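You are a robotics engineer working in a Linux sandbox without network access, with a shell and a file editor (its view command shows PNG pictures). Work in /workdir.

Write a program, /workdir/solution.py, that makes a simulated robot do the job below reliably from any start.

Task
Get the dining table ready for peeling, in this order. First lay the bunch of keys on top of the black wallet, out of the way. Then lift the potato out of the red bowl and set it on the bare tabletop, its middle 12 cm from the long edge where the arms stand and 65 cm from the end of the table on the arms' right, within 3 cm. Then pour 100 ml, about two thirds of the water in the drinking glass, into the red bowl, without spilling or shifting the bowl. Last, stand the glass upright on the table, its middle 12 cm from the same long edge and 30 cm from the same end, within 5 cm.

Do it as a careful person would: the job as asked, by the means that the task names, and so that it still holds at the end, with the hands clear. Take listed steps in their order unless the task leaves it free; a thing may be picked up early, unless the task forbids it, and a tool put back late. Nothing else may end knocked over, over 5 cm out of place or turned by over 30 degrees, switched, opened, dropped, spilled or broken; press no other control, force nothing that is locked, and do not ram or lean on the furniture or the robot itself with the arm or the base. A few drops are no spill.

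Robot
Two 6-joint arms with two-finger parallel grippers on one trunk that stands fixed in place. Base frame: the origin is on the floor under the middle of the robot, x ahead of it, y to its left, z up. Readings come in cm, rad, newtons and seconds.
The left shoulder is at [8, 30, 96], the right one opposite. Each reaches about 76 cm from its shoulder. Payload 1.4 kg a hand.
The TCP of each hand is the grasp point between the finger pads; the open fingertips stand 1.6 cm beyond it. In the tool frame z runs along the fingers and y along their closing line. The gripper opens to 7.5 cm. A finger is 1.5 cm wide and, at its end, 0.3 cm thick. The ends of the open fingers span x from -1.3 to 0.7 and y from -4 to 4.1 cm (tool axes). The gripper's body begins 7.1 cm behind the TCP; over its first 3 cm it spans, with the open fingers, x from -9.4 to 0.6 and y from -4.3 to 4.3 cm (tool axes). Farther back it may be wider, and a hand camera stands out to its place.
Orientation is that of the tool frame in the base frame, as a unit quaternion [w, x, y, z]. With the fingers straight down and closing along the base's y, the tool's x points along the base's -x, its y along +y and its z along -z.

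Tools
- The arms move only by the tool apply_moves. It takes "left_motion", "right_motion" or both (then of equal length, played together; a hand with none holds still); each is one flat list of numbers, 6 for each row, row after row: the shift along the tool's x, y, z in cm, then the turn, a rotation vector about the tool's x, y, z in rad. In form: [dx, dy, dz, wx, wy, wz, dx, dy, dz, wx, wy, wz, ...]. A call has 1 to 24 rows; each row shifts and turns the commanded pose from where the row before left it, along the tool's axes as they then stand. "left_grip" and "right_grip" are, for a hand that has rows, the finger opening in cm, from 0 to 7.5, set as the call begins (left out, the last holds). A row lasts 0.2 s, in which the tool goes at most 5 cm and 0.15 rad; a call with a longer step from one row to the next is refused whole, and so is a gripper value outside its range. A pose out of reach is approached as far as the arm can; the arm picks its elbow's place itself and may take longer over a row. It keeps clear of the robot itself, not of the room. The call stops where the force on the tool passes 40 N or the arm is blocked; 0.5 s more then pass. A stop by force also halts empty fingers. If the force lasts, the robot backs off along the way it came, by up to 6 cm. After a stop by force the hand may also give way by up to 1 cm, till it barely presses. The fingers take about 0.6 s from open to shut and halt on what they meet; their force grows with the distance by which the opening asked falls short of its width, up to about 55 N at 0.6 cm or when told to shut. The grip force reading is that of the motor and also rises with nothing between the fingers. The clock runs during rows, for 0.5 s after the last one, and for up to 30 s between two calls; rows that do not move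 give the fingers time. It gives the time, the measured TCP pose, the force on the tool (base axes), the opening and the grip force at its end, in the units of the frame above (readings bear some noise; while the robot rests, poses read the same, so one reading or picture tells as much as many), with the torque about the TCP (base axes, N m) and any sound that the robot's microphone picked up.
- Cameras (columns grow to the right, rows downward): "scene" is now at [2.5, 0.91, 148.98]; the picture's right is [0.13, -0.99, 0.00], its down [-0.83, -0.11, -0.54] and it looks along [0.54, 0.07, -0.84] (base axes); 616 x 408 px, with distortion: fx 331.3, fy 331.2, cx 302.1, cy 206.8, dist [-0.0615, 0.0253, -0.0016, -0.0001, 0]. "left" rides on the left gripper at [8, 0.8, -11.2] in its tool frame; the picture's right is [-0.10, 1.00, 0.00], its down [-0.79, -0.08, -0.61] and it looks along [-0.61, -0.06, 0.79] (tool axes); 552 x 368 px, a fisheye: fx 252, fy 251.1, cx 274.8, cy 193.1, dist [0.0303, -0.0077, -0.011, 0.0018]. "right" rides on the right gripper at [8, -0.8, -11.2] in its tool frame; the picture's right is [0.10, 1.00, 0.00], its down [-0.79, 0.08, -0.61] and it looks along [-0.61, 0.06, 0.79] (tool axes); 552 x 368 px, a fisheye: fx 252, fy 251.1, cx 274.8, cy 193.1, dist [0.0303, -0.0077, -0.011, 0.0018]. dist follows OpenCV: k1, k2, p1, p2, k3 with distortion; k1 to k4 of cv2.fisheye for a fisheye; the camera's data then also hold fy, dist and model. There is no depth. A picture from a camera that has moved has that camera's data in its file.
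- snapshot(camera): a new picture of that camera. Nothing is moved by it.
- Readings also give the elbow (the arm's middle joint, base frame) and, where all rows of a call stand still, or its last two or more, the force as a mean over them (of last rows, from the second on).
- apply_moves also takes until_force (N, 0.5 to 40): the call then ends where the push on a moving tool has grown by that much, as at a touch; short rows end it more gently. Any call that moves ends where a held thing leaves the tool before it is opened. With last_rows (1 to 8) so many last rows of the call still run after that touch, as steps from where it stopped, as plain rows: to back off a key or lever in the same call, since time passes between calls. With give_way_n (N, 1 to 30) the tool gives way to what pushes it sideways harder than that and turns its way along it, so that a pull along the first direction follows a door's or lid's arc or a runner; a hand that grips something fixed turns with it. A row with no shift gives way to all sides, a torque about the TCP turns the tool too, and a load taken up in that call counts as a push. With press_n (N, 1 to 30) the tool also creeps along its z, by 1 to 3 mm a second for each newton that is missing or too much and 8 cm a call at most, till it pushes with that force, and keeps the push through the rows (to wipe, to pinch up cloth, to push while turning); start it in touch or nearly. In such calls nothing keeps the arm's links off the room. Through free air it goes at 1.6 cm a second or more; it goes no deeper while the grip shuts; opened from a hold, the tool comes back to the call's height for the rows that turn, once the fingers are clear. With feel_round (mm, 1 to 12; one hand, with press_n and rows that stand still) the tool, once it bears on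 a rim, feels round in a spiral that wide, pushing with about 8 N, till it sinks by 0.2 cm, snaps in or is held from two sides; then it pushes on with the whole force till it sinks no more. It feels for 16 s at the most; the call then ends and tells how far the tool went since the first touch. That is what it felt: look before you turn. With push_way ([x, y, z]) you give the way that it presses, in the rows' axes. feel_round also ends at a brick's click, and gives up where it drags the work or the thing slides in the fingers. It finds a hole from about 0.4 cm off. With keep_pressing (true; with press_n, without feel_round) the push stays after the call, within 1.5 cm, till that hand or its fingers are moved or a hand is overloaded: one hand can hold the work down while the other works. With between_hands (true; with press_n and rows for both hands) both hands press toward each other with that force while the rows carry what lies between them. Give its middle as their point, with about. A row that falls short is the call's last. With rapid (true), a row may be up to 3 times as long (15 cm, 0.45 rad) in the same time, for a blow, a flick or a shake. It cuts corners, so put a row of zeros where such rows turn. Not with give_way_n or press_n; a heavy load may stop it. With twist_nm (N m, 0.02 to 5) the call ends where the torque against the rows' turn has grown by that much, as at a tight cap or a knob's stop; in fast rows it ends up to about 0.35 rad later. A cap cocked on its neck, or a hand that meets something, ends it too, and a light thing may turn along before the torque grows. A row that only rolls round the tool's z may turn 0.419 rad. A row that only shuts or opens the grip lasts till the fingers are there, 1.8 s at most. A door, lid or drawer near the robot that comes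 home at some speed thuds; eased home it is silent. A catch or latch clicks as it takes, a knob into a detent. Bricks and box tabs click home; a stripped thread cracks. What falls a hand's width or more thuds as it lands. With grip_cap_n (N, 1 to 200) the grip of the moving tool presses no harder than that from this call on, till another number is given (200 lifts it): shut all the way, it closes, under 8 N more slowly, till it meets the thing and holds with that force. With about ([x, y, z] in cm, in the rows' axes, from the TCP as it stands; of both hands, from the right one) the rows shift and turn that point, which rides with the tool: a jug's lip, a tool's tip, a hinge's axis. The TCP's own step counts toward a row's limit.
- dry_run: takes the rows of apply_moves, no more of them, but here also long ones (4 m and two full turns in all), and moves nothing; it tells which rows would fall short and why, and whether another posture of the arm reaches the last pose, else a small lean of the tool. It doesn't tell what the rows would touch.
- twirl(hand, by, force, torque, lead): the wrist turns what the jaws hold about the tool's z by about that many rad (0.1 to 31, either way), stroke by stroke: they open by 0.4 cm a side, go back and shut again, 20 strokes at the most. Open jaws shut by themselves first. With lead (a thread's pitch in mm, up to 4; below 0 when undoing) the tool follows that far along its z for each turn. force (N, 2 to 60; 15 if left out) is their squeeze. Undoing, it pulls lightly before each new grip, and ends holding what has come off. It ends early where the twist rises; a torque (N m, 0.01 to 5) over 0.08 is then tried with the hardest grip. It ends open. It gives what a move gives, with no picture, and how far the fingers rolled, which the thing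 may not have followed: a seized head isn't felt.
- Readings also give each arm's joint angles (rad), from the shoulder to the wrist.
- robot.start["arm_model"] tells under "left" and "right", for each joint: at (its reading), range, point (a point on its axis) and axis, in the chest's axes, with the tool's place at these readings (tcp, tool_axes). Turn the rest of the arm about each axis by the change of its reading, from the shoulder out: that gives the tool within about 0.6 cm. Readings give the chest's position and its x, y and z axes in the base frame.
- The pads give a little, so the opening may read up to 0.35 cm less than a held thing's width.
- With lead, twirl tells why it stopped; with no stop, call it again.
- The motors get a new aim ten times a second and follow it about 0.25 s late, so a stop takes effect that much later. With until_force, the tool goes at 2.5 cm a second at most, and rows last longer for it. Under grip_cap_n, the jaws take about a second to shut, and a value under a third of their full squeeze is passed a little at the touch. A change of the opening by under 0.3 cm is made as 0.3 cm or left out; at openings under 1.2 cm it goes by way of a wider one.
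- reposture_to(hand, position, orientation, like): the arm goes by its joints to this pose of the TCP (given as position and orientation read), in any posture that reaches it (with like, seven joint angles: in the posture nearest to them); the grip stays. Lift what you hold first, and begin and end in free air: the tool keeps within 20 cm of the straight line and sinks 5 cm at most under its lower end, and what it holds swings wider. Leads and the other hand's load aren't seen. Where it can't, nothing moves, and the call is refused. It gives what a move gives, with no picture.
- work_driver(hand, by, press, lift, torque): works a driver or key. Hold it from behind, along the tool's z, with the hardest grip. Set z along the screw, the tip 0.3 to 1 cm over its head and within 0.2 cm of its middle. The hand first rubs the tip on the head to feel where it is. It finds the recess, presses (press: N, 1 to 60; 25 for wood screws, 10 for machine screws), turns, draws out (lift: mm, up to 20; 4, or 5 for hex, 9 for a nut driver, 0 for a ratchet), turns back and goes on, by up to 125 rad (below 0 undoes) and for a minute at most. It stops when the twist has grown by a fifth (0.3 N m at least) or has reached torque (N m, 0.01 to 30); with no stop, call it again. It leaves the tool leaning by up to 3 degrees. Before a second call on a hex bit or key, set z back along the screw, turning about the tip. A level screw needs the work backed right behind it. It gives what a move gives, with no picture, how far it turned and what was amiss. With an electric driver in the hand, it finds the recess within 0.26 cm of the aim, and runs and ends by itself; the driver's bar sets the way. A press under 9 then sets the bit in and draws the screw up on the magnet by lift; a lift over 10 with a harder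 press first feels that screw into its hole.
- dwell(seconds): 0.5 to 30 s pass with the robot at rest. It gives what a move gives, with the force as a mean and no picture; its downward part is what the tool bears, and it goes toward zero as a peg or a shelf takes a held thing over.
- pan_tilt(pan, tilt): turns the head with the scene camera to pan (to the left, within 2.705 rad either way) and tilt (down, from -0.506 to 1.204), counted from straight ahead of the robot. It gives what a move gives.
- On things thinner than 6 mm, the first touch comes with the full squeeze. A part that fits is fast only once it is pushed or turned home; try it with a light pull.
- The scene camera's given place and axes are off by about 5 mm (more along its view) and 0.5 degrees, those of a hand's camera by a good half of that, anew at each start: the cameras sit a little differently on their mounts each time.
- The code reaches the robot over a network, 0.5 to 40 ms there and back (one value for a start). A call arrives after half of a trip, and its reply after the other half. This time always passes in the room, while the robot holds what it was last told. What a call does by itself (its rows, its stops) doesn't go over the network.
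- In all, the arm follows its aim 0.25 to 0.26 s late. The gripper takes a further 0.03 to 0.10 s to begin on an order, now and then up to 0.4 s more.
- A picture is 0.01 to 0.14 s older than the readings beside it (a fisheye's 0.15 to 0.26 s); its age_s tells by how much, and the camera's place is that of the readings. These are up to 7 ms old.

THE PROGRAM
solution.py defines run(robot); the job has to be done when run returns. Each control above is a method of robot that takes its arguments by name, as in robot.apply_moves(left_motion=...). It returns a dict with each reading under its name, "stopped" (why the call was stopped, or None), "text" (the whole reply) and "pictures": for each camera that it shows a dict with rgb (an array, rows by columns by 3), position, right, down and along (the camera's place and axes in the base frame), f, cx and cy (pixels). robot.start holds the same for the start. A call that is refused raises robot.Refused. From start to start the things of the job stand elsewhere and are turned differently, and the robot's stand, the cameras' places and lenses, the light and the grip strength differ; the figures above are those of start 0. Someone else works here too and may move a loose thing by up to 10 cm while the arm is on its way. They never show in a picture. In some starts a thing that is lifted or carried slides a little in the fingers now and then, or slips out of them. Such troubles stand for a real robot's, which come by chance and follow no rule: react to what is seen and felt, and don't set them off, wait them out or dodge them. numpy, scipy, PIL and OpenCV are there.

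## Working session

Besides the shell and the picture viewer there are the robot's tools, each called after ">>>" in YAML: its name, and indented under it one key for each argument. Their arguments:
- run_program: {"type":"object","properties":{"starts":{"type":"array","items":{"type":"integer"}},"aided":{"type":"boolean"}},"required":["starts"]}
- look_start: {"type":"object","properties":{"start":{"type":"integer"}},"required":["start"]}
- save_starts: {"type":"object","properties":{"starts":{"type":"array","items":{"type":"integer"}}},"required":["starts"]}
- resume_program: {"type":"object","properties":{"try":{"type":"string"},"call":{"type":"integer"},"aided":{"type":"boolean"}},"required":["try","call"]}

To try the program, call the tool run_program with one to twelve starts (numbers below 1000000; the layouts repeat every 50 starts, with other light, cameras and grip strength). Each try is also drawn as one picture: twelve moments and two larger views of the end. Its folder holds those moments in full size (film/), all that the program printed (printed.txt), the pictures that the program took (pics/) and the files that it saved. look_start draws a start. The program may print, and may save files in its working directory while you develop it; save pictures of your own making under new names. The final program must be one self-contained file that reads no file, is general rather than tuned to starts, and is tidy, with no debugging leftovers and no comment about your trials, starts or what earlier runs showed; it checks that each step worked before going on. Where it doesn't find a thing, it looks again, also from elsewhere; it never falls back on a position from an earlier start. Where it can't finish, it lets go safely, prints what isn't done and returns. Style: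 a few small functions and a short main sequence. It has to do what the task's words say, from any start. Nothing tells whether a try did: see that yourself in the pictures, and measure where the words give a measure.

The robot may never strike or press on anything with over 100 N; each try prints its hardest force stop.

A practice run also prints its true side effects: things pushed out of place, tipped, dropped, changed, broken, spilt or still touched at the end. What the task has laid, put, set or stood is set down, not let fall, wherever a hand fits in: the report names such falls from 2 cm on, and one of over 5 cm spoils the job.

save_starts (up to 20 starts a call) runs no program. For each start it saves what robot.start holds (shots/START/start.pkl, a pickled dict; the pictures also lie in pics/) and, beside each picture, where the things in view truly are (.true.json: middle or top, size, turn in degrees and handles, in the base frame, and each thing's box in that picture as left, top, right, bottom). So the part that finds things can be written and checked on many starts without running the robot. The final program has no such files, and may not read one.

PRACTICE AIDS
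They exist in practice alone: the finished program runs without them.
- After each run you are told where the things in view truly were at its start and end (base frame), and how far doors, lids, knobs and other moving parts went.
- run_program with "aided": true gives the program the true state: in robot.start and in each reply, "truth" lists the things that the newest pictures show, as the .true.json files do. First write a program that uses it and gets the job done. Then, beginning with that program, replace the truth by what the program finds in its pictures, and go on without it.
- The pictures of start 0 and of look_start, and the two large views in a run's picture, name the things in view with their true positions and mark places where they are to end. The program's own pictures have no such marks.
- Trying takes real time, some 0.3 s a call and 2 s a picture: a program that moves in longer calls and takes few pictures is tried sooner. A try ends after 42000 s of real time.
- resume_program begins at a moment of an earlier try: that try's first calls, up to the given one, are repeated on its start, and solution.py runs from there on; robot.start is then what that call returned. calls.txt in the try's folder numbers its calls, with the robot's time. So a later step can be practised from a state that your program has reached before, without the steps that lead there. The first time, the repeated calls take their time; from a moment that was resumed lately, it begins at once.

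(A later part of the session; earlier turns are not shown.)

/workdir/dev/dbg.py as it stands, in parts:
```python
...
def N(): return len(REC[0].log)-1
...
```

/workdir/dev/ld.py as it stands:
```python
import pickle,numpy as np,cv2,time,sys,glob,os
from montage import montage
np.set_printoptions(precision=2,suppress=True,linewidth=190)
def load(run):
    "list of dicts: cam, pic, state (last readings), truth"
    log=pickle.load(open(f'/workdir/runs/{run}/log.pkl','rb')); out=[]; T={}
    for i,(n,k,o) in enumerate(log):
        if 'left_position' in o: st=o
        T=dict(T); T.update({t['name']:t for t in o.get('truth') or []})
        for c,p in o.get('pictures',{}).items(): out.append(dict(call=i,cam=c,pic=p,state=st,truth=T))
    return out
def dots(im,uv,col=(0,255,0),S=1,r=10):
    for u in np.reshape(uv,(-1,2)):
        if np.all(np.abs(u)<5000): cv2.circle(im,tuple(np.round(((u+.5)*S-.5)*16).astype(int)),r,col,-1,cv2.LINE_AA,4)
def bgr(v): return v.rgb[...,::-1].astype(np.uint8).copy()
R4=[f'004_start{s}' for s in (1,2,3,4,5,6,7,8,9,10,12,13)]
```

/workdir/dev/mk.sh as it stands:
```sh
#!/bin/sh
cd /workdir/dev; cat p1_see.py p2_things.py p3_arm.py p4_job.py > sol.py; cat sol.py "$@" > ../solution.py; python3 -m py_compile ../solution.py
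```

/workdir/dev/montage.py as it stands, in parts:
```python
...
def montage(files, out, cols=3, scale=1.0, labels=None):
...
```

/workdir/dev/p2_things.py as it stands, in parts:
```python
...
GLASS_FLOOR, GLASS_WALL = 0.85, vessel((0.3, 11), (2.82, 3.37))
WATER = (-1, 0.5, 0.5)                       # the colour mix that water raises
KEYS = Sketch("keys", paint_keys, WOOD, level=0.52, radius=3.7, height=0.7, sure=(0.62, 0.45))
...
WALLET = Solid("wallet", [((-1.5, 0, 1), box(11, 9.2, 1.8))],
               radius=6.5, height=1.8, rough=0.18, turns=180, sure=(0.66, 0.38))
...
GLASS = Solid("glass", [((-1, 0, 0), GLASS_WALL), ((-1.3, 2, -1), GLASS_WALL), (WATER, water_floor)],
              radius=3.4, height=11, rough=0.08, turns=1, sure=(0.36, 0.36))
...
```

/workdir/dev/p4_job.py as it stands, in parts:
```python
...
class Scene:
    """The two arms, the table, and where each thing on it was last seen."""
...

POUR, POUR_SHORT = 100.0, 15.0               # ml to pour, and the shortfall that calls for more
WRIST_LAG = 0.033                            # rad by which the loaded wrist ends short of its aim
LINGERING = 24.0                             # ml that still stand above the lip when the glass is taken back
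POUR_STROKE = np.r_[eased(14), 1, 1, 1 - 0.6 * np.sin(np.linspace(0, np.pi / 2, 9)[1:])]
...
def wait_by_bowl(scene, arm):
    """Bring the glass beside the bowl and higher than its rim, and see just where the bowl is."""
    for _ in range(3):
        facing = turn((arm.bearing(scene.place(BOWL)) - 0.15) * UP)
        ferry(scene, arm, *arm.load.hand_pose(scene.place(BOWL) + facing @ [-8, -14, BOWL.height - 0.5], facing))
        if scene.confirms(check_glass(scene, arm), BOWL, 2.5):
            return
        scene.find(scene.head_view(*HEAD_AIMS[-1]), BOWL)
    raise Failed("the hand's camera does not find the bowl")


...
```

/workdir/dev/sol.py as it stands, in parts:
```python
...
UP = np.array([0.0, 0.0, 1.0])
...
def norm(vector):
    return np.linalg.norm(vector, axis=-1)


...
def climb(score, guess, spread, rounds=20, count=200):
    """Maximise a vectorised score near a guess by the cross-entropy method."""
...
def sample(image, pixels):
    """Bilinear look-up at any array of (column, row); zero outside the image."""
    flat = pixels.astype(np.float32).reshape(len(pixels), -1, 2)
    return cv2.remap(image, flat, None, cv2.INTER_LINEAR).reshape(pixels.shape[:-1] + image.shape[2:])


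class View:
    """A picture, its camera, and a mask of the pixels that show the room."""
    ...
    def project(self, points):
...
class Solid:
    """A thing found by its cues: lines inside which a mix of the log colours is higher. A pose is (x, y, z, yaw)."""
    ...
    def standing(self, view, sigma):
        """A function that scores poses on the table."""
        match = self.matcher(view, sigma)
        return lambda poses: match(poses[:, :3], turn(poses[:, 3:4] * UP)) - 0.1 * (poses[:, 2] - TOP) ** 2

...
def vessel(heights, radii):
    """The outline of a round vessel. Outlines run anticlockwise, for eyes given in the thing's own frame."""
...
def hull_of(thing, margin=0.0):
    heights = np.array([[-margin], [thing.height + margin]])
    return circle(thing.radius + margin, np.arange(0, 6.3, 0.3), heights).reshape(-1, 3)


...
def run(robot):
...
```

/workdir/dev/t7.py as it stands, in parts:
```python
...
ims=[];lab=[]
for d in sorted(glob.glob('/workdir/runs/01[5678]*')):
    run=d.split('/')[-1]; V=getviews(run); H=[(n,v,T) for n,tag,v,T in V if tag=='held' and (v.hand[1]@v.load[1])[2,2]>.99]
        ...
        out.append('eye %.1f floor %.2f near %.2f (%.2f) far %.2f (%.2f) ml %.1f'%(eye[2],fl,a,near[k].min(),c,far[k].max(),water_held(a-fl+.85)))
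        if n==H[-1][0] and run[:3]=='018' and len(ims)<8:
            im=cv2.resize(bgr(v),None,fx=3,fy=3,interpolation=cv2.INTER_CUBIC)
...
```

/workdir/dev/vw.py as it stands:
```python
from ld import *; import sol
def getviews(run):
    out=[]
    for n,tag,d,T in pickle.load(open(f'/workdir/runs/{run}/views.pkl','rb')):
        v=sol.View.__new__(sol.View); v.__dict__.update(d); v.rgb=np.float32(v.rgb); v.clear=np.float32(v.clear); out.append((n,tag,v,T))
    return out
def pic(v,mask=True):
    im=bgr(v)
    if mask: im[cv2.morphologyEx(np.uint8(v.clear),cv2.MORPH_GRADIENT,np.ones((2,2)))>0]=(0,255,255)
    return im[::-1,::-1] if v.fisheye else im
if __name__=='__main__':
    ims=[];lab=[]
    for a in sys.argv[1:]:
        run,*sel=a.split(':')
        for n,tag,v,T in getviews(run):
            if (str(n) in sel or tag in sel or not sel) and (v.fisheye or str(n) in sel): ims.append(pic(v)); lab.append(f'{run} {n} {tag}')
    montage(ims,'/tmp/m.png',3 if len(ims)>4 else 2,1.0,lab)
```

View /tmp/m.png

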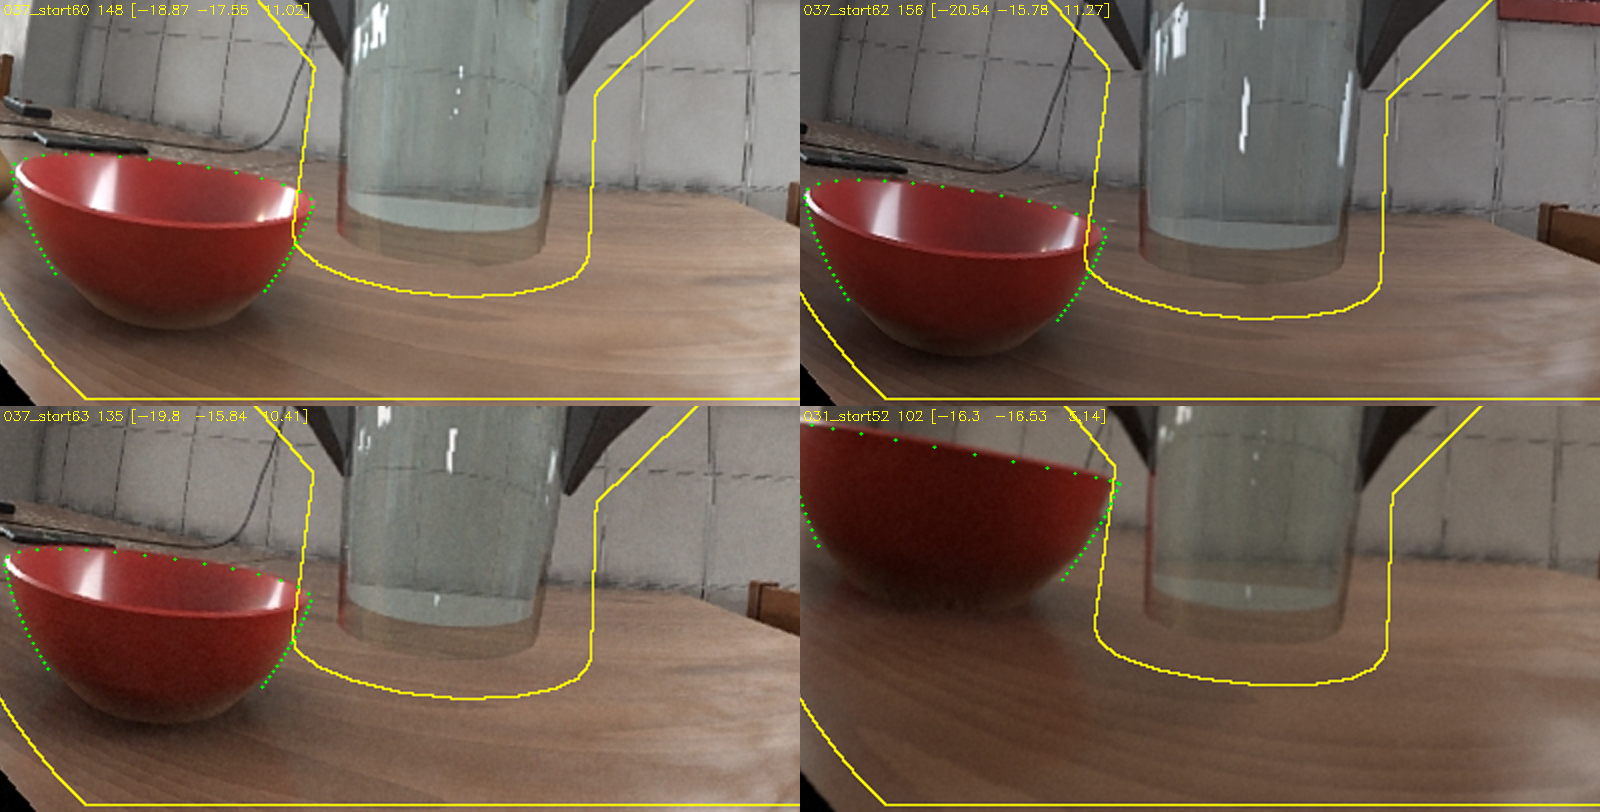

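```bash
cd /workdir/dev; cat > k8.py <<'EOF'
from vw import *
from sol import *
import glob
from multiprocessing import Pool
cv2.setNumThreads(1)
np.set_printoptions(precision=2,suppress=True,linewidth=170)
RS=[(5.5,6.35,7.05,7.48),(5.2,6.2,6.95,7.48),(5.0,6.1,6.9,7.45),(4.8,6.0,6.85,7.45),(4.9,6.1,6.8,7.4)]
def ev(run):
    out=[];nh=0
    for n,tag,v,T in getviews(run):
        if tag!='bowl': continue
        t=T[tag]; c=np.r_[t['centre'][:2],79.]; e=v.place-c
        if not v.fisheye:
            nh+=1
            if nh not in (1,3): continue
            kind='head'
        elif run[:3]=='037':
            if not (e[2]<12 and 24<norm(e[:2])<27.5 and e[1]<-14): continue
            kind='wait'
        else: kind='low' if e[2]<10 else 'hover'
        per_cm=v.focal[0]/norm(e); b=np.arctan2(*(-e)[1::-1]); E=[]
        for r in RS:
            th=Solid('b',[((1,-.6,-.4),vessel((1.5,3,4.5,5.9),r))],7.5,5.9,.07,1,0); p=np.r_[c,0]
            for sg in (max(1.5,.3*per_cm),max(1,.07*per_cm)): p,q=climb(th.standing(v,sg),p,[.25,.25,.2,.05],10,120)
            d=p[:2]-c[:2]; E.append([d@[np.cos(b),np.sin(b)],d@[-np.sin(b),np.cos(b)],p[2]-79,q])
        out.append((kind,E))
    return out
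runs=[d.split('/')[-1] for a in ('037','031') for d in sorted(glob.glob(f'/workdir/runs/{a}*'))]
R=sum(Pool(2).map(ev,runs),[])
for k in sorted({k for k,_ in R}):
    E=np.array([e for kk,e in R if kk==k]); print(k,len(E)); print(np.c_[E.mean(0),E.std(0),E[:,:,3].min(0)])
EOF
OMP_NUM_THREADS=1 timeout 560 python3 k8.py
```

```text
head 32
[[ 0.22  0.27  0.03  0.89  0.41  0.33  0.02  0.02  0.86]
 [ 0.12  0.27  0.05  0.88  0.47  0.34  0.03  0.02  0.84]
 [-0.    0.28  0.07  0.87  0.51  0.39  0.03  0.02  0.83]
 [-0.05  0.3   0.07  0.79  0.35  0.33  0.03  0.07  0.69]
 [ 0.07  0.3   0.08  0.8   0.32  0.34  0.02  0.07  0.69]]
hover 12
[[ 0.03  0.04 -0.01  0.84  0.13  0.14  0.06  0.02  0.8 ]
 [-0.17  0.05  0.01  0.84  0.11  0.14  0.06  0.02  0.8 ]
 [-0.31  0.06  0.05  0.83  0.1   0.14  0.06  0.02  0.79]
 [-0.39  0.08  0.06  0.82  0.12  0.13  0.08  0.02  0.77]
 [-0.46  0.06  0.11  0.84  0.11  0.13  0.06  0.02  0.79]]
low 12
[[ 0.73  0.15 -0.06  0.89  0.27  0.1   0.09  0.02  0.85]
 [ 0.51  0.16 -0.07  0.87  0.34  0.09  0.08  0.02  0.83]
 [ 0.35  0.16 -0.08  0.86  0.36  0.09  0.08  0.02  0.81]
 [ 0.27  0.18 -0.08  0.84  0.41  0.1   0.09  0.02  0.8 ]
 [ 0.16  0.16 -0.09  0.86  0.37  0.08  0.08  0.02  0.82]]
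wait 4
[[1.21 0.16 0.12 0.73 0.16 0.11 0.07 0.02 0.71]
 [1.13 0.12 0.09 0.72 0.27 0.12 0.09 0.02 0.7 ]
 [1.01 0.1  0.1  0.71 0.24 0.11 0.07 0.02 0.69]
 [0.95 0.08 0.12 0.69 0.19 0.11 0.07 0.02 0.67]
 [0.78 0.08 0.15 0.7  0.19 0.1  0.06 0.02 0.68]]
```

```bash
cd /workdir/dev; sed -i 's/facing @ \[-8, -14, BOWL.height - 0.5\]/facing @ [-5, -15, BOWL.height - 0.5]/' p4_job.py; ./mk.sh dbg.py; sed -e "s#runs/01\[5678\]\*#runs/03[167]*#" -e "s/run\[:3\]=='018'/run[:3]=='037'/" t7.py > t8.py; python3 t8.py | cut -c1-200; grep -H " level " ../runs/03[167]*/printed.txt | awk -F'[/ ]+' '{print $3,$NF}' | awk '{a[$1]=a[$1]" "$2} END{for(k in a) print k,a[k]}' | sort
```

```text
031_start50 | eye 2.6 floor 0.82 near 5.96 (-0.43) far 7.44 (0.49) ml 116.6 | eye 2.6 floor 0.84 near 3.02 (-0.37) far 3.18 (0.41) ml 46.7
031_start51 | eye 3.0 floor 0.86 near 6.14 (-0.47) far 7.56 (0.51) ml 120.1 | eye 3.1 floor 0.86 near 2.86 (-0.38) far 2.78 (0.50) ml 42.6
031_start52 | eye 2.8 floor 0.84 near 5.96 (-0.38) far 7.40 (0.49) ml 116.1 | eye 2.8 floor 0.80 near 3.24 (-0.38) far 3.44 (0.41) ml 52.5
031_start53 | eye 3.7 floor 0.90 near 6.40 (-0.42) far 7.58 (0.52) ml 125.6 | eye 3.7 floor 0.88 near 3.24 (-0.48) far 3.06 (0.53) ml 50.7
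031_start54 | eye 2.9 floor 0.84 near 6.04 (-0.41) far 7.50 (0.53) ml 118.1 | eye 2.9 floor 0.84 near 3.10 (-0.45) far 3.18 (0.46) ml 48.4
031_start55 | eye 3.1 floor 0.86 near 6.12 (-0.40) far 7.46 (0.52) ml 119.6 | eye 3.2 floor 0.88 near 3.26 (-0.38) far 3.28 (0.40) ml 51.1
031_start56 | eye 3.0 floor 0.84 near 6.02 (-0.25) far 7.66 (0.39) ml 117.6 | eye 2.7 floor 0.86 near 3.00 (-0.47) far 3.14 (0.51) ml 45.8
031_start57 | eye 3.2 floor 0.82 near 5.98 (-0.46) far 7.36 (0.52) ml 117.1 | eye 3.5 floor 0.84 near 3.16 (-0.57) far 3.02 (0.58) ml 49.8
031_start58 | eye 3.3 floor 0.86 near 6.22 (-0.44) far 7.46 (0.48) ml 122.1 | eye 3.3 floor 0.88 near 3.52 (-0.37) far 3.60 (0.40) ml 57.0
031_start59 | eye 3.1 floor 0.82 near 6.04 (-0.42) far 7.38 (0.41) ml 118.6 | eye 3.1 floor 0.80 near 2.88 (-0.36) far 2.80 (0.46) ml 44.4
031_start65 | eye 3.0 floor 0.82 near 5.94 (-0.51) far 7.28 (0.60) ml 116.1 | eye 3.0 floor 0.80 near 3.46 (-0.48) far 3.68 (0.47) ml 57.5
031_start66 | eye 3.1 floor 0.84 near 6.06 (-0.30) far 7.58 (0.50) ml 118.6 | eye 3.1 floor 0.84 near 2.86 (-0.49) far 2.74 (0.55) ml 43.1
036_start60 | eye 3.4 floor 0.82 near 9.28 (-0.45) far 7.42 (0.44) ml 204.5 | eye 3.1 floor 0.82 near 2.66 (-0.48) far 2.50 (0.53) ml 39.1
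036_start61 | eye 3.4 floor 0.84 near 6.16 (-0.36) far 7.32 (0.43) ml 121.1 | eye 3.4 floor 0.82 near 3.10 (-0.39) far 2.94 (0.41) ml 48.9
036_start62 | eye 3.3 floor 0.82 near 6.18 (-0.40) far 7.46 (0.55) ml 122.1 | eye 3.4 floor 0.86 near 2.82 (-0.48) far 2.58 (0.51) ml 41.8
036_start63 | eye 3.1 floor 0.84 near 7.12 (-0.40) far 7.36 (0.46) ml 145.6 | eye 4.3 floor 0.84 near 3.26 (-0.33) far 2.80 (0.36) ml 52.0
037_start60 | eye 3.3 floor 0.80 near 6.04 (-0.40) far 7.26 (0.46) ml 119.1 | eye 3.5 floor 0.86 near 2.92 (-0.39) far 2.66 (0.45) ml 44.0
037_start62 | eye 3.2 floor 0.82 near 6.18 (-0.38) far 7.50 (0.51) ml 122.1 | eye 3.3 floor 0.82 near 2.70 (-0.42) far 2.44 (0.49) ml 40.0
037_start63 | eye 3.0 floor 0.84 near 5.74 (-0.37) far 7.14 (0.42) ml 110.6 | eye 3.0 floor 0.84 near 3.18 (-0.33) far 3.28 (0.41) ml 50.2
037_start64 | eye 3.2 floor 0.84 near 6.14 (-0.38) far 7.48 (0.49) ml 120.6 | eye 3.3 floor 0.86 near 2.98 (-0.52) far 2.86 (0.58) ml 45.3
[np.float64(71.5), np.float64(66.3), np.float64(61.1), np.float64(56.1), np.float64(51.2), np.float64(46.4), np.float64(41.7), np.float64(37.2), np.float64(32.8), np.float64(28.6), np.float64(24.5), n
031_start50  151.4 53.7
031_start51  151.1 49.2
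031_start52  151.6 56.8
031_start53  148.8 54.3
031_start54  151.0 55.1
031_start55  151.2 55.8
031_start56  147.4 49.6
031_start57  148.5 54.1
031_start58  151.4 59.8
031_start59  151.5 49.3
031_start65  150.7 62.8
031_start66  150.3 48.3
036_start60  147.3 148.0 34.0
036_start61  151.6 52.4
036_start62  147.2 150.6 41.5
036_start63  151.2 149.6 55.0
037_start60  147.4 46.9
037_start62  148.8 45.7
037_start63  148.3 57.8
037_start64  148.2 50.0
```

View /tmp/m.png

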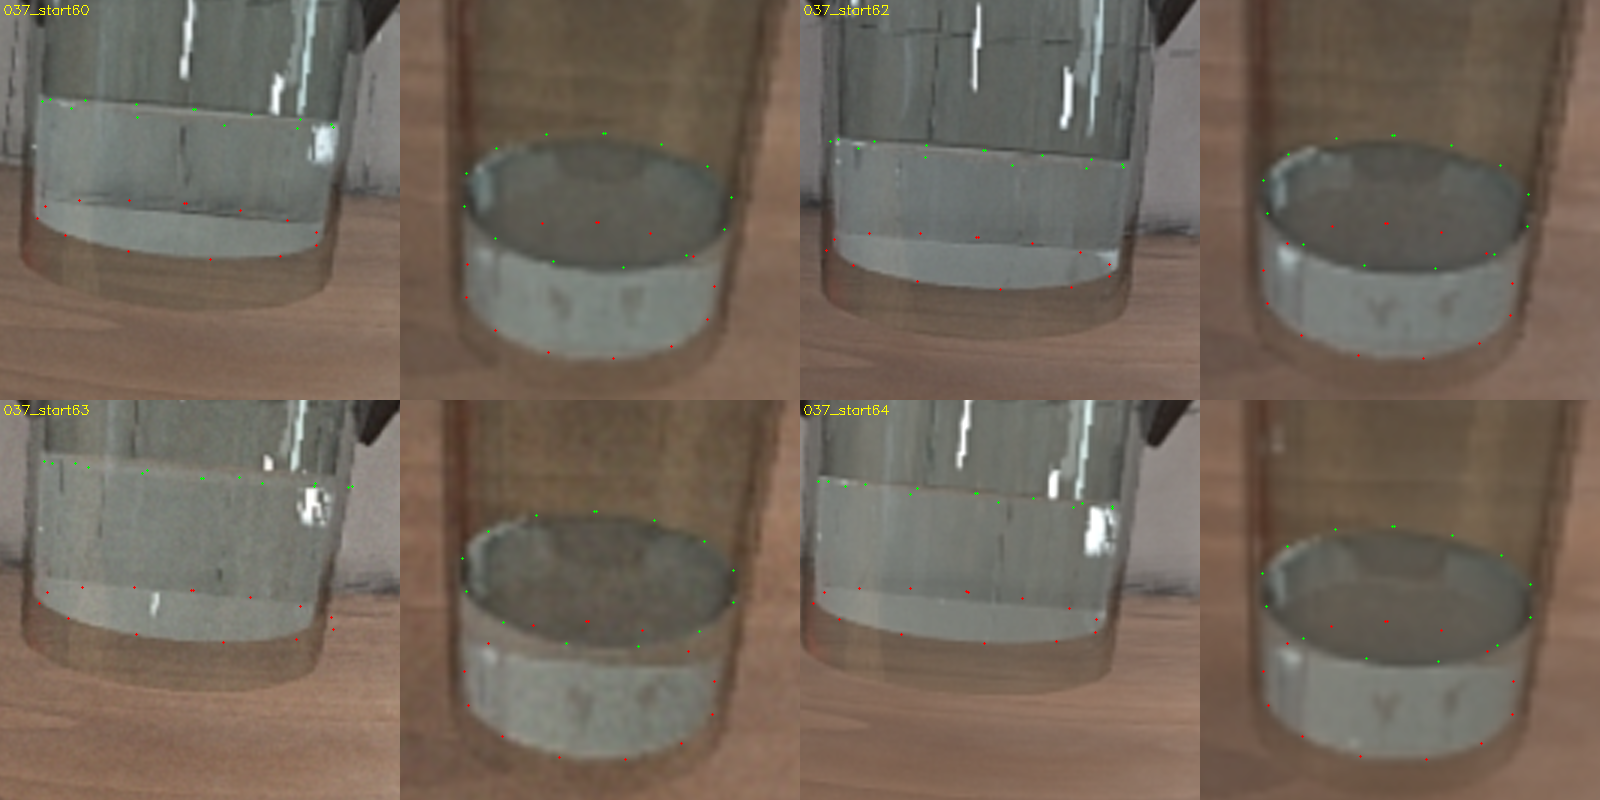

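```bash
cd /workdir/dev; sed -i 's/^LINGERING = 24.0 /LINGERING = 20.0 /; s/^POUR, POUR_SHORT = 100.0, 15.0 /POUR, POUR_SHORT = 100.0, 18.0 /' p4_job.py; cat > x4.py <<'EOF'

# dev only: the head never finds the glass, nor at first the keys or the wallet
_find=Scene.find; COUNT=[0]
def find(s,view,thing,*a,**k):
    if not view.fisheye and (thing is GLASS or thing in (KEYS,WALLET) and N()<200 and not s.left.sightings[4:]): return False
    return _find(s,view,thing,*a,**k)
Scene.find=find
EOF
./mk.sh dbg.py x4.py
```

```text
(no output)
```

>>> run_program:
  starts: [67,68,107,109]
  aided: true

```text
start 67: the program ran to its end; ended at 380 s after 238 calls; force stops 0; side effects: none; picture: runs/038_start67/film.png
truly, at the start (base frame, cm): bunch of keys middle [65.7, 2.8, 79.3], turned -98.0 degrees; wallet middle [61.7, 24.2, 79.9], turned 25.0 degrees; potato middle [61.0, -18.0, 81.7], turned 180.0 degrees; dining table top [87.0, 5.0, 79.0], turned -180.0 degrees; glass middle [63.6, -41.3, 84.5], turned 59.0 degrees; bowl middle [61.0, -18.0, 82.0], turned -180.0 degrees; charging plug middle [79.8, 25.4, 79.4], turned -108.0 degrees
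truly, at the end (base frame, cm): bunch of keys middle [62.0, 23.3, 81.1], turned -69.0 degrees; wallet middle [61.7, 24.2, 79.9], turned 25.0 degrees; potato middle [58.6, 0.4, 81.2], turned -151.0 degrees; dining table top [87.0, 5.0, 79.0], turned -180.0 degrees; glass middle [59.3, -34.9, 84.5], turned 64.0 degrees; bowl middle [61.0, -18.0, 82.0], turned 180.0 degrees
46  2.42]
35   hand glass q 0.27 [  1.65  45.06   0.05 -53.56] at [65.25  3.76]
39   hand glass q 0.18 [ 18.1   66.28  -0.12 -57.16] at [81.7  24.98]
50   hand glass q 0.21 [  2.27  45.48  -0.04 -55.92] at [65.87  4.18]
54   hand glass q 0.58 [  0.23  -0.01   0.03 -61.49] at [ 63.83 -41.31]
60   hand keys q 0.79 [ 0.15 -0.27  0.49  1.21] at [65.85  2.53]
66 took keys left tcp-truth [-0.21  1.02  1.42] then [ 0.27 -0.41  0.09] w 4.35 pitch 41 delta 291
71   hand wallet q 0.56 [ 0.67  0.15 -0.23  1.36] at [62.37 24.35]
78 set down at [61.31 24.4  82.61]
84   head potato q 0.87 [1.34 0.07 0.01 0.56] at [ 62.34 -17.93]
95   hand glass q 0.18 [-15.52  35.71   0.02 -62.63] at [48.08 -5.59]
99   hand glass q 0.21 [ 18.07  67.17   0.13 -61.64] at [81.67 25.87]
105   hand glass q 0.18 [-15.74  23.19   0.   -52.38] at [ 47.86 -18.11]
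109   hand glass q 0.61 [  0.28  -0.08  -0.04 -58.16] at [ 63.88 -41.38]
115   hand bowl q 0.83 [ -0.03   0.25  -0.   -12.7 ] at [ 60.97 -17.75]
120 took potato right tcp-truth [0.38 0.52 0.65] then [-0.27 -0.08 -0.3 ] w 5.58 pitch 43 delta 179
130 set down at [58.45  0.3  81.55]
147   hand glass q 0.18 [-15.34  34.8   -0.1  -63.65] at [48.26 -6.5 ]
151   hand glass q 0.23 [ 18.63  67.75   0.11 -45.68] at [82.23 26.45]
157   hand glass q 0.18 [-15.75  23.59  -0.05 -63.89] at [ 47.85 -17.71]
161   hand glass q 0.59 [  0.1   -0.07  -0.07 -55.94] at [ 63.7  -41.37]
166   hand glass q 0.69 [  0.11  -0.02  -0.06 -56.44] at [ 63.71 -41.32]
166   level 7.34 q 0.76 ml 151.0
169   hand glass q 0.67 [ -0.05   0.08  -0.01 -53.43] at [ 63.55 -41.22]
174 took glass right tcp-truth [-0.03  0.09 -0.31] then [0.06 0.09 0.04] w 5.81 pitch 26 delta 70
179   held slide [ 0.01 -0.02  0.09] q 0.52 tilt 0.9 1 err [ 0.05 -0.01  0.21]
183   held slide [0.02 0.   0.11] q 0.46 tilt 0.8 2 err [0.06 0.1  0.09]
183   hand bowl q 0.83 [0.31 0.17 0.23 8.48] at [ 61.31 -17.83]
183 path [0.22 1.1 ] elbow 1.47 foot [ 4.69 -0.    2.31]
193   held slide [0.03 0.03 0.15] q 0.49 tilt 0.1 1 err [-0.08 -0.21  0.03]
202 set down at [ 58.39 -34.77  84.22]
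207   hand glass q 0.63 [ -0.04  -0.05  -0.14 -62.58] at [ 59.26 -34.95]
207   level 3.20 q 0.49 ml 50.4
223   hand glass q 0.17 [-11.48  38.76   0.01 -44.39] at [47.82  3.86]
227   hand glass q 0.23 [ 22.63  61.04   0.22 -49.39] at [81.93 26.14]
233   hand glass q 0.16 [-11.54  17.08   0.   -72.44] at [ 47.76 -17.82]
237   hand glass q 0.59 [  0.1   -0.04  -0.17 -58.91] at [ 59.4  -34.94]
The table is ready.
calls 238 cpu 19

start 68: the program ran to its end; ended at 81 s after 55 calls; force stops 0; side effects: none; picture: runs/038_start68/film.png
truly, at the start (base frame, cm): bunch of keys middle [63.4, 15.2, 79.3], turned -170.0 degrees; wallet middle [67.5, 31.2, 79.9], turned 35.0 degrees; potato middle [66.0, -23.0, 81.7], turned 180.0 degrees; dining table top [92.0, 0.0, 79.0], turned -180.0 degrees; glass middle [63.3, -55.1, 84.5], turned 155.0 degrees; bowl middle [66.0, -23.0, 82.0], turned -180.0 degrees
truly, at the end (base frame, cm): bunch of keys middle [63.4, 15.2, 79.3], turned -170.0 degrees; wallet middle [67.5, 31.2, 79.9], turned 35.0 degrees; potato middle [66.0, -23.0, 81.7], turned 180.0 degrees; dining table top [92.0, 0.0, 79.0], turned -180.0 degrees; glass middle [63.3, -55.1, 84.5], turned 155.0 degrees; bowl middle [66.0, -23.0, 82.0], turned -180.0 degrees
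16 table [-0.1   0.39 -0.11] 0.39
35   hand wallet q 0.63 [  0.44  -0.3    0.03 -83.59] at [67.94 30.9 ]
35   hand keys q 0.26 [ 0.4  19.6   2.3  69.59] at [63.8 34.8]
35   hand keys q 0.88 [0.26 0.12 0.52 2.14] at [63.66 15.32]
35   hand glass q 0.24 [ 1.66 70.96  0.02 29.65] at [64.96 15.86]
39   hand glass q 0.21 [ 1.12 71.64 -0.06 26.38] at [64.42 16.54]
50   hand glass q 0.17 [-10.5   56.84  -0.27  23.24] at [52.8   1.74]
54   hand glass q 0.32 [-0.56 -0.09  0.11 21.78] at [ 62.74 -55.19]
Not found: glass
Not done: lay the keys on the wallet; set the potato on the table; pour the water into the bowl; stand the glass in its place
calls 55 cpu 7

start 107: the program ran to its end; ended at 81 s after 55 calls; force stops 0; side effects: none; picture: runs/038_start107/film.png
truly, at the start (base frame, cm): bunch of keys middle [51.8, 5.6, 79.3], turned -17.0 degrees; wallet middle [53.4, 24.4, 79.9], turned 139.0 degrees; potato middle [61.0, -18.0, 81.7], turned 180.0 degrees; dining table top [87.0, 5.0, 79.0], turned -180.0 degrees; glass middle [60.4, -51.1, 84.5], turned 86.0 degrees; bowl middle [61.0, -18.0, 82.0], turned -180.0 degrees; charging plug middle [79.8, 25.4, 79.4], turned -108.0 degrees
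truly, at the end (base frame, cm): bunch of keys middle [51.8, 5.6, 79.3], turned -17.0 degrees; wallet middle [53.4, 24.4, 79.9], turned 139.0 degrees; potato middle [61.0, -18.0, 81.7], turned 180.0 degrees; dining table top [87.0, 5.0, 79.0], turned -180.0 degrees; glass middle [60.4, -51.1, 84.5], turned 86.0 degrees; bowl middle [61.0, -18.0, 82.0], turned -180.0 degrees
16 table [0.11 0.24 0.16] 0.36
35   hand wallet q 0.79 [ 0.32 -0.17 -0.23  1.4 ] at [53.72 24.23]
35   hand keys q 0.30 [ 1.51 25.13  2.3  22.73] at [53.31 30.73]
35   hand keys q 0.87 [ 0.32 -0.3   0.51  1.37] at [52.12  5.3 ]
35   hand glass q 0.29 [ -8.1   56.22  -0.11 -84.09] at [52.3   5.12]
39   hand glass q 0.29 [21.14 76.11  0.36 87.66] at [81.54 25.01]
50   hand glass q 0.25 [-9.54 57.3   0.13 87.68] at [50.86  6.2 ]
54   hand glass q 0.35 [  0.12  -0.14   0.02 -86.28] at [ 60.52 -51.24]
Not found: glass
Not done: lay the keys on the wallet; set the potato on the table; pour the water into the bowl; stand the glass in its place
calls 55 cpu 7

start 109: the program ran to its end; ended at 414 s after 257 calls; force stops 0; side effects: none; picture: runs/038_start109/film.png
truly, at the start (base frame, cm): bunch of keys middle [62.6, 18.4, 79.3], turned 169.0 degrees; wallet middle [56.4, 31.8, 79.9], turned 29.0 degrees; potato middle [61.0, -13.0, 81.7], turned 180.0 degrees; dining table top [87.0, 10.0, 79.0], turned -180.0 degrees; glass middle [72.3, -38.8, 84.5], turned -28.0 degrees; bowl middle [61.0, -13.0, 82.0], turned -180.0 degrees; charging plug middle [79.8, 30.4, 79.4], turned -108.0 degrees
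truly, at the end (base frame, cm): bunch of keys middle [57.1, 31.5, 81.1], turned 159.0 degrees; wallet middle [56.4, 31.8, 79.9], turned 29.0 degrees; potato middle [60.0, 4.4, 81.2], turned -159.0 degrees; dining table top [87.0, 10.0, 79.0], turned -180.0 degrees; glass middle [60.4, -30.5, 84.5], turned -24.0 degrees; bowl middle [61.0, -13.0, 82.0], turned 180.0 degrees
nd glass q 0.19 [-24.47  21.92  -0.1   14.18] at [ 47.83 -16.88]
54   hand glass q 0.70 [ 0.16  0.06 -0.   29.22] at [ 72.46 -38.74]
60   hand keys q 0.86 [-0.   -0.17  0.51  1.16] at [62.6  18.23]
67 took keys left tcp-truth [ 0.34 -0.15  1.3 ] then [ 0.89 -0.1   0.4 ] w 2.41 pitch 42 delta 185
72   hand wallet q 0.41 [ 0.15 -0.93  0.04 85.16] at [56.55 30.87]
79 set down at [57.96 30.76 82.8 ]
85   head bowl q 0.91 [ 1.08 -0.74  0.03 -5.79] at [ 62.08 -13.74]
85   head potato q 0.88 [ 1.54 -0.63  0.    1.39] at [ 62.54 -13.63]
96   hand glass q 0.21 [-23.86  36.62   0.03  26.7 ] at [48.44 -2.18]
100   hand glass q 0.32 [ 9.17 67.78 -0.1  30.37] at [81.47 28.98]
106   hand glass q 0.19 [-24.62  21.84   0.11  30.44] at [ 47.68 -16.96]
110   hand glass q 0.71 [ 0.14 -0.1  -0.04 27.96] at [ 72.44 -38.9 ]
116   hand bowl q 0.83 [ -0.31   0.4    0.03 -10.32] at [ 60.69 -12.6 ]
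121 took potato right tcp-truth [-0.09  0.56  0.76] then [-0.24  0.1  -0.28] w 5.58 pitch 43 delta 178
132 set down at [58.65  4.56 81.68]
149   hand glass q 0.22 [-3.44 46.   -0.01 32.77] at [68.86  7.2 ]
153   hand glass q 0.36 [ 9.15 67.87  0.37 36.62] at [81.45 29.07]
Trouble: the right arm does not reach far enough
168   hand glass q 0.26 [-24.05  45.84   0.09  30.22] at [48.25  7.04]
172   hand glass q 0.35 [ 9.38 67.77  0.26 38.96] at [81.68 28.97]
178   hand glass q 0.19 [-24.49  21.96  -0.15  20.73] at [ 47.81 -16.84]
182   hand glass q 0.70 [ 0.04 -0.06 -0.08 25.72] at [ 72.34 -38.86]
188   hand glass q 0.75 [ 0.25  0.25 -0.03 32.84] at [ 72.55 -38.55]
188   level 7.33 q 0.81 ml 150.7
191   hand glass q 0.73 [-0.03  0.35  0.06 32.99] at [ 72.27 -38.45]
196 took glass right tcp-truth [ 0.22  0.01 -0.14] then [-0.01  0.01 -0.06] w 5.81 pitch 27 delta 340
201   held slide [ 0.09 -0.08  0.03] q 0.56 tilt 0.9 2 err [ 0.2  -0.02  0.37]
205   held slide [-0.17 -0.06 -0.23] q 0.43 tilt 0.8 6 err [-0.23  0.17  0.15]
205   hand bowl q 0.81 [ 0.77  0.61  0.27 14.72] at [ 61.77 -12.39]
205 path [0.31 1.1 ] elbow 1.38 foot [4.85 0.   2.15]
215   held slide [-0.16 -0.   -0.19] q 0.46 tilt 0.2 6 err [-0.21 -0.12  0.16]
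224 set down at [ 58.94 -30.47  84.3 ]
229   hand glass q 0.70 [-0.17  0.19 -0.07 22.55] at [ 60.23 -30.31]
229   level 3.72 q 0.75 ml 62.3
245   hand glass q 0.21 [ 8.74 37.62 -0.04 22.08] at [69.14  7.12]
249   hand glass q 0.33 [21.37 59.41 -0.04 19.92] at [81.77 28.91]
255   hand glass q 0.57 [-0.64  0.61 -0.09 29.69] at [ 59.76 -29.89]
The table is ready.
calls 257 cpu 21
```

```bash
cd /workdir/dev; cat > g1.py <<'EOF'
from vw import *
from sol import *
import glob
np.set_printoptions(precision=2,suppress=True,linewidth=170)
data=[]
for a in ('018','022','030','031','036','037','038'):
  for d in sorted(glob.glob(f'/workdir/runs/{a}*')):
    run=d.split('/')[-1]; V=getviews(run); H=[x for x in V if not x[2].fisheye and x[1]=='bowl']
    G=[x for x in V if x[1]=='glass' and x[2].fisheye]
    for n,tag,v,T in [H[0],H[-1]]+G:
        if 'glass' not in T: T=dict(T,glass=[x for x in V if 'glass' in x[3]][0][3]['glass'])
        d=dict(v.__dict__); d['rgb']=np.uint8(d['rgb']); d['clear']=np.uint8(d['clear']); data.append((run,n,d,T))
pickle.dump(data,open('/tmp/glass.pkl','wb')); print(len(data))
EOF
python3 g1.py; cat > g2.py <<'EOF'
from vw import *
from sol import *
cv2.setNumThreads(1)
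np.set_printoptions(precision=2,suppress=True,linewidth=170)
D=[]
for r,n,d,T in pickle.load(open('/tmp/glass.pkl','rb')):
    v=View.__new__(View); v.__dict__.update(d); D.append((r,n,v,T))
def fl(v):
    v=copy.copy(v); v.rgb=np.float32(v.rgb); v.clear=np.float32(v.clear); return v
def visible(v,c):
    P=c+hull_of(GLASS); return ((P-v.place)@v.axes[:,2]>3).all() and sample(np.float32(v.clear),v.project(P)[None]).mean()>.9
if __name__=='__main__':
    R=[]
    for r,n,v,T in D:
        c=np.r_[T['glass']['centre'][:2],79.]
        if not visible(v,c): continue
        v=fl(v); per=v.focal[0]/norm(c-v.place); p=np.r_[c,0]
        for sg in (max(1.5,.3*per),max(1,.08*per)): p,q=climb(GLASS.standing(v,sg),p,[.4,.4,.2,.01],7,80)
        cues=[Solid('g',[cu],3.4,11,.08,1,0).standing(v,max(1,.08*per))(p[None])[0] for cu in GLASS.cues]
        R.append((q,r,n,v,c,np.array(cues)))
    ims=[];lab=[]
    for fe in (False,True):
        S=sorted([x for x in R if x[3].fisheye==fe],key=lambda x:x[0]); print(fe,len(S),np.percentile([x[0] for x in S],[0,10,50,90]))
        for q,r,n,v,c,cues in S[:9]+S[-1:]:
            u=v.project(c+5.5*UP); h=int(9*v.focal[0]/norm(c+5*UP-v.place)); im=cv2.getRectSubPix(bgr(v),(2*h,2*h),tuple(map(float,u)))
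            im=cv2.resize(im,(300,300),interpolation=cv2.INTER_CUBIC); ims.append(im[::-1,::-1].copy() if fe else im); lab.append(f'{r} {n} {q:.2f}'); print(r,n,'%.2f'%q,cues,c[:2])
    montage(ims,'/tmp/m.png',5,1.0,lab)
EOF
OMP_NUM_THREADS=1 timeout 560 python3 g2.py
```

```text
271
False 88 [0.22 0.47 0.62 0.7 ]
022_start12 223 0.22 [0.09 0.09 0.47] [ 82.1 -37. ]
031_start57 19 0.39 [0.59 0.52 0.05] [ 60.4 -51.1]
038_start68 19 0.41 [0.56 0.53 0.14] [ 63.3 -55.1]
038_start68 19 0.41 [0.56 0.53 0.14] [ 63.3 -55.1]
030_start15 19 0.42 [0.64 0.57 0.06] [ 62.4 -38.3]
022_start7 19 0.43 [ 0.64  0.66 -0.  ] [ 60.4 -51.1]
038_start107 19 0.44 [0.62 0.58 0.13] [ 60.4 -51.1]
038_start107 19 0.44 [0.62 0.58 0.13] [ 60.4 -51.1]
030_start18 19 0.46 [0.65 0.67 0.08] [ 63.3 -55.1]
022_start10 135 0.73 [0.71 0.73 0.73] [ 58.2 -29.9]
True 165 [0.32 0.54 0.64 0.7 ]
038_start68 54 0.32 [0.47 0.44 0.05] [ 63.3 -55.1]
038_start107 50 0.39 [0.32 0.31 0.53] [ 60.4 -51.1]
030_start18 91 0.39 [0.54 0.47 0.18] [ 63.3 -55.1]
037_start63 107 0.42 [0.54 0.48 0.23] [ 50.8 -46.6]
037_start63 112 0.42 [0.49 0.46 0.32] [ 50.8 -46.6]
022_start13 87 0.43 [0.51 0.5  0.29] [ 50.8 -46.6]
031_start56 90 0.46 [0.59 0.6  0.18] [ 55.9 -53.3]
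030_start18 88 0.47 [0.54 0.52 0.36] [ 63.3 -55.1]
038_start67 105 0.47 [0.52 0.5  0.39] [ 63.6 -41.3]
038_start109 188 0.75 [0.68 0.69 0.88] [ 72.3 -38.8]
```

View /tmp/m.png

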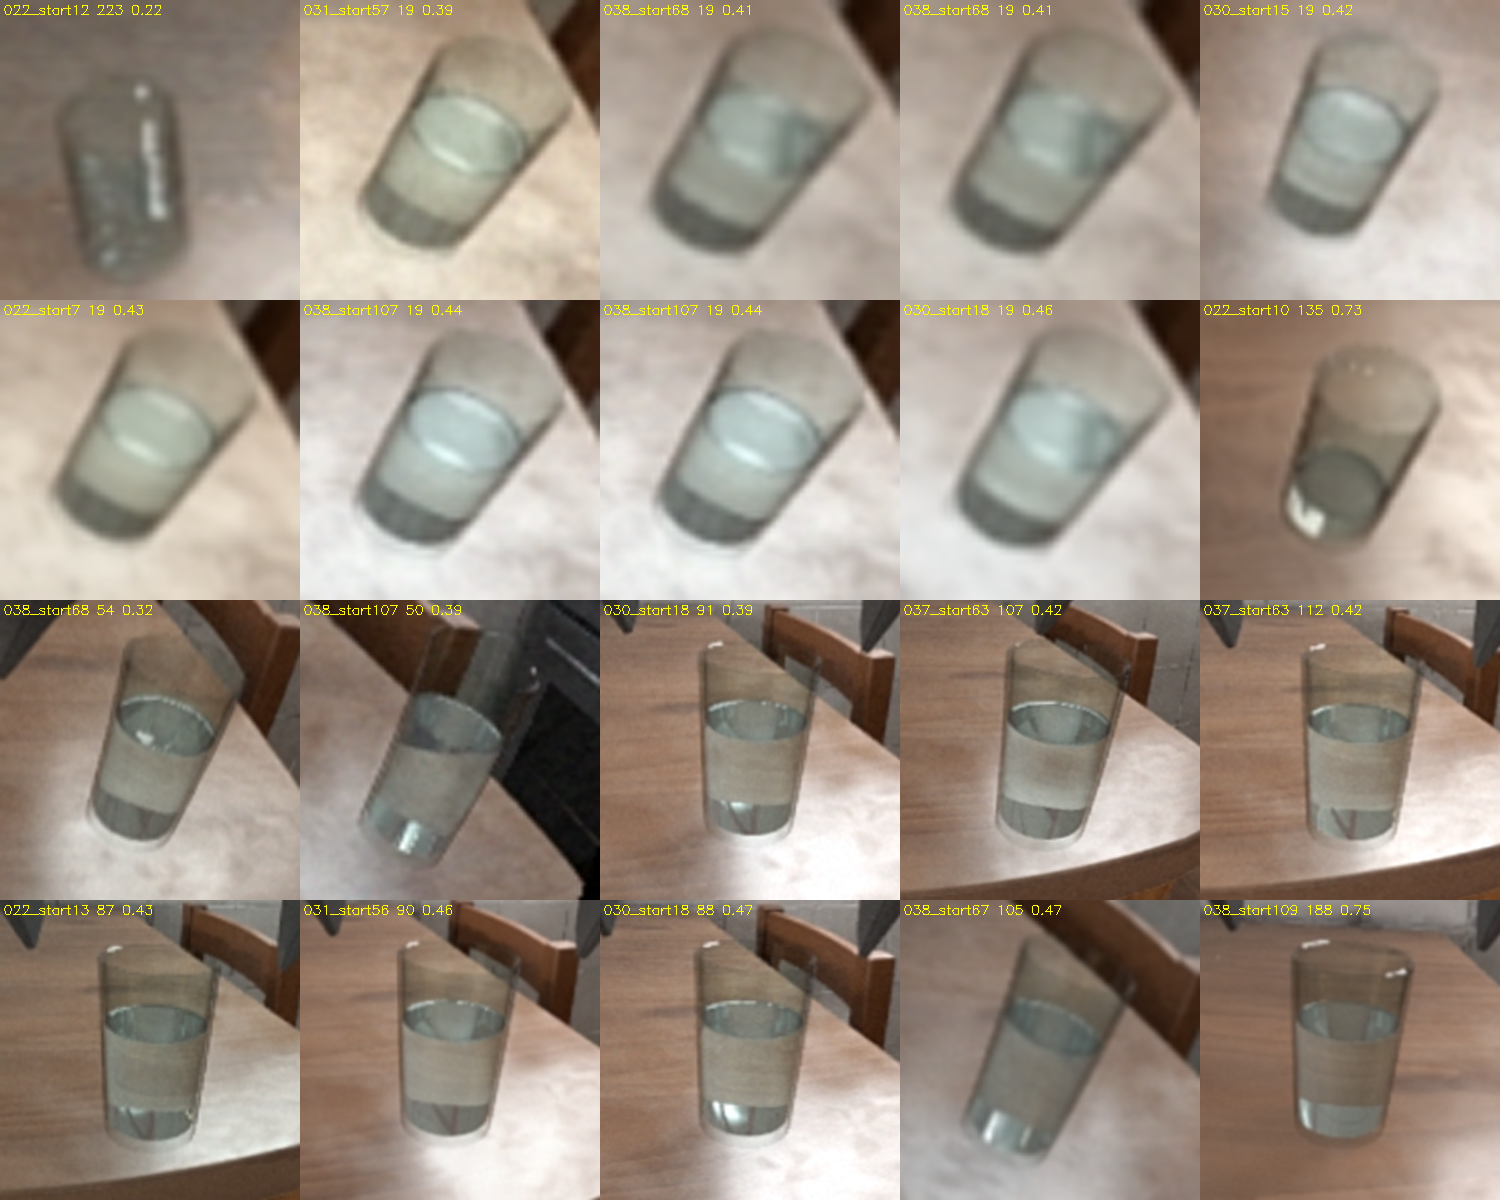

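```bash
cd /workdir/dev; cat > g3.py <<'EOF'
from g2 import *
from multiprocessing import Pool
W=GLASS_WALL
VAR={'old':[((-1,0,0),W),((-1.3,2,-1),W),(WATER,water_floor)],
 'a':[((-1,0,0),W),((-1.3,2,-1),W),((-1.3,.5,.5),water_floor)],
 'b':[((-1,0,0),W),((-1.3,2,-1),W),((-1.6,.5,.5),water_floor)],
 'c':[((-1,0,0),W),((-1.3,2,-1),W),((-1.4,1,0),water_floor)],
 'd':[((-1,0,0),W),((-1.15,2,-1),W),((-1.3,.8,.2),water_floor)],
}
def ev(i):
    r,n,v,T=D[i]; c=np.r_[T['glass']['centre'][:2],79.]
    if T['glass']['tilt']>5 or not visible(v,c): return None
    v=fl(v); per=v.focal[0]/norm(c-v.place); out=[]; b=np.arctan2(*(c-v.place)[1::-1])
    for k,cues in VAR.items():
        G=Solid('g',cues,3.4,11,.08,1,0); p=np.r_[c,0]
        for sg in (max(1.5,.3*per),max(1,.08*per)): p,q=climb(G.standing(v,sg),p,[.4,.4,.2,.01],7,80)
        d=p[:2]-c[:2]; out.append([q,d@[np.cos(b),np.sin(b)],d@[-np.sin(b),np.cos(b)]])
    return v.fisheye,out
if __name__=='__main__':
    R=[x for x in Pool(2).map(ev,range(len(D))) if x]
    for fe in (False,True):
        E=np.array([o for f,o in R if f==fe]); print('hand' if fe else 'head',len(E))
        for j,k in enumerate(VAR): print(k,np.percentile(E[:,j,0],[0,3,10,50,90]),E[:,j,1:].mean(0),E[:,j,1:].std(0),abs(E[:,j,1:]).max(0))
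EOF
OMP_NUM_THREADS=1 timeout 560 python3 g3.py
```

```text
head 87
old [0.39 0.42 0.47 0.62 0.7 ] [-0.2   0.23] [0.5  0.43] [1.86 1.28]
a [0.58 0.6  0.62 0.67 0.73] [-0.14  0.18] [0.42 0.43] [1.17 1.18]
b [0.56 0.59 0.61 0.66 0.74] [-0.03  0.17] [0.53 0.43] [1.46 1.18]
c [0.57 0.59 0.61 0.67 0.74] [-0.05  0.17] [0.5  0.43] [1.41 1.18]
d [0.55 0.58 0.6  0.65 0.72] [-0.08  0.18] [0.45 0.43] [1.28 1.18]
hand 165
old [0.32 0.43 0.54 0.64 0.7 ] [ 0.03 -0.03] [0.33 0.18] [1.36 0.51]
a [0.38 0.54 0.56 0.63 0.68] [ 0.   -0.03] [0.27 0.18] [1.12 0.51]
b [0.35 0.51 0.52 0.58 0.64] [-0.04 -0.03] [0.26 0.18] [1.17 0.51]
c [0.36 0.52 0.53 0.59 0.65] [ 0.   -0.03] [0.24 0.18] [0.93 0.51]
d [0.37 0.52 0.53 0.6  0.66] [ 0.01 -0.03] [0.26 0.18] [1.08 0.51]
```

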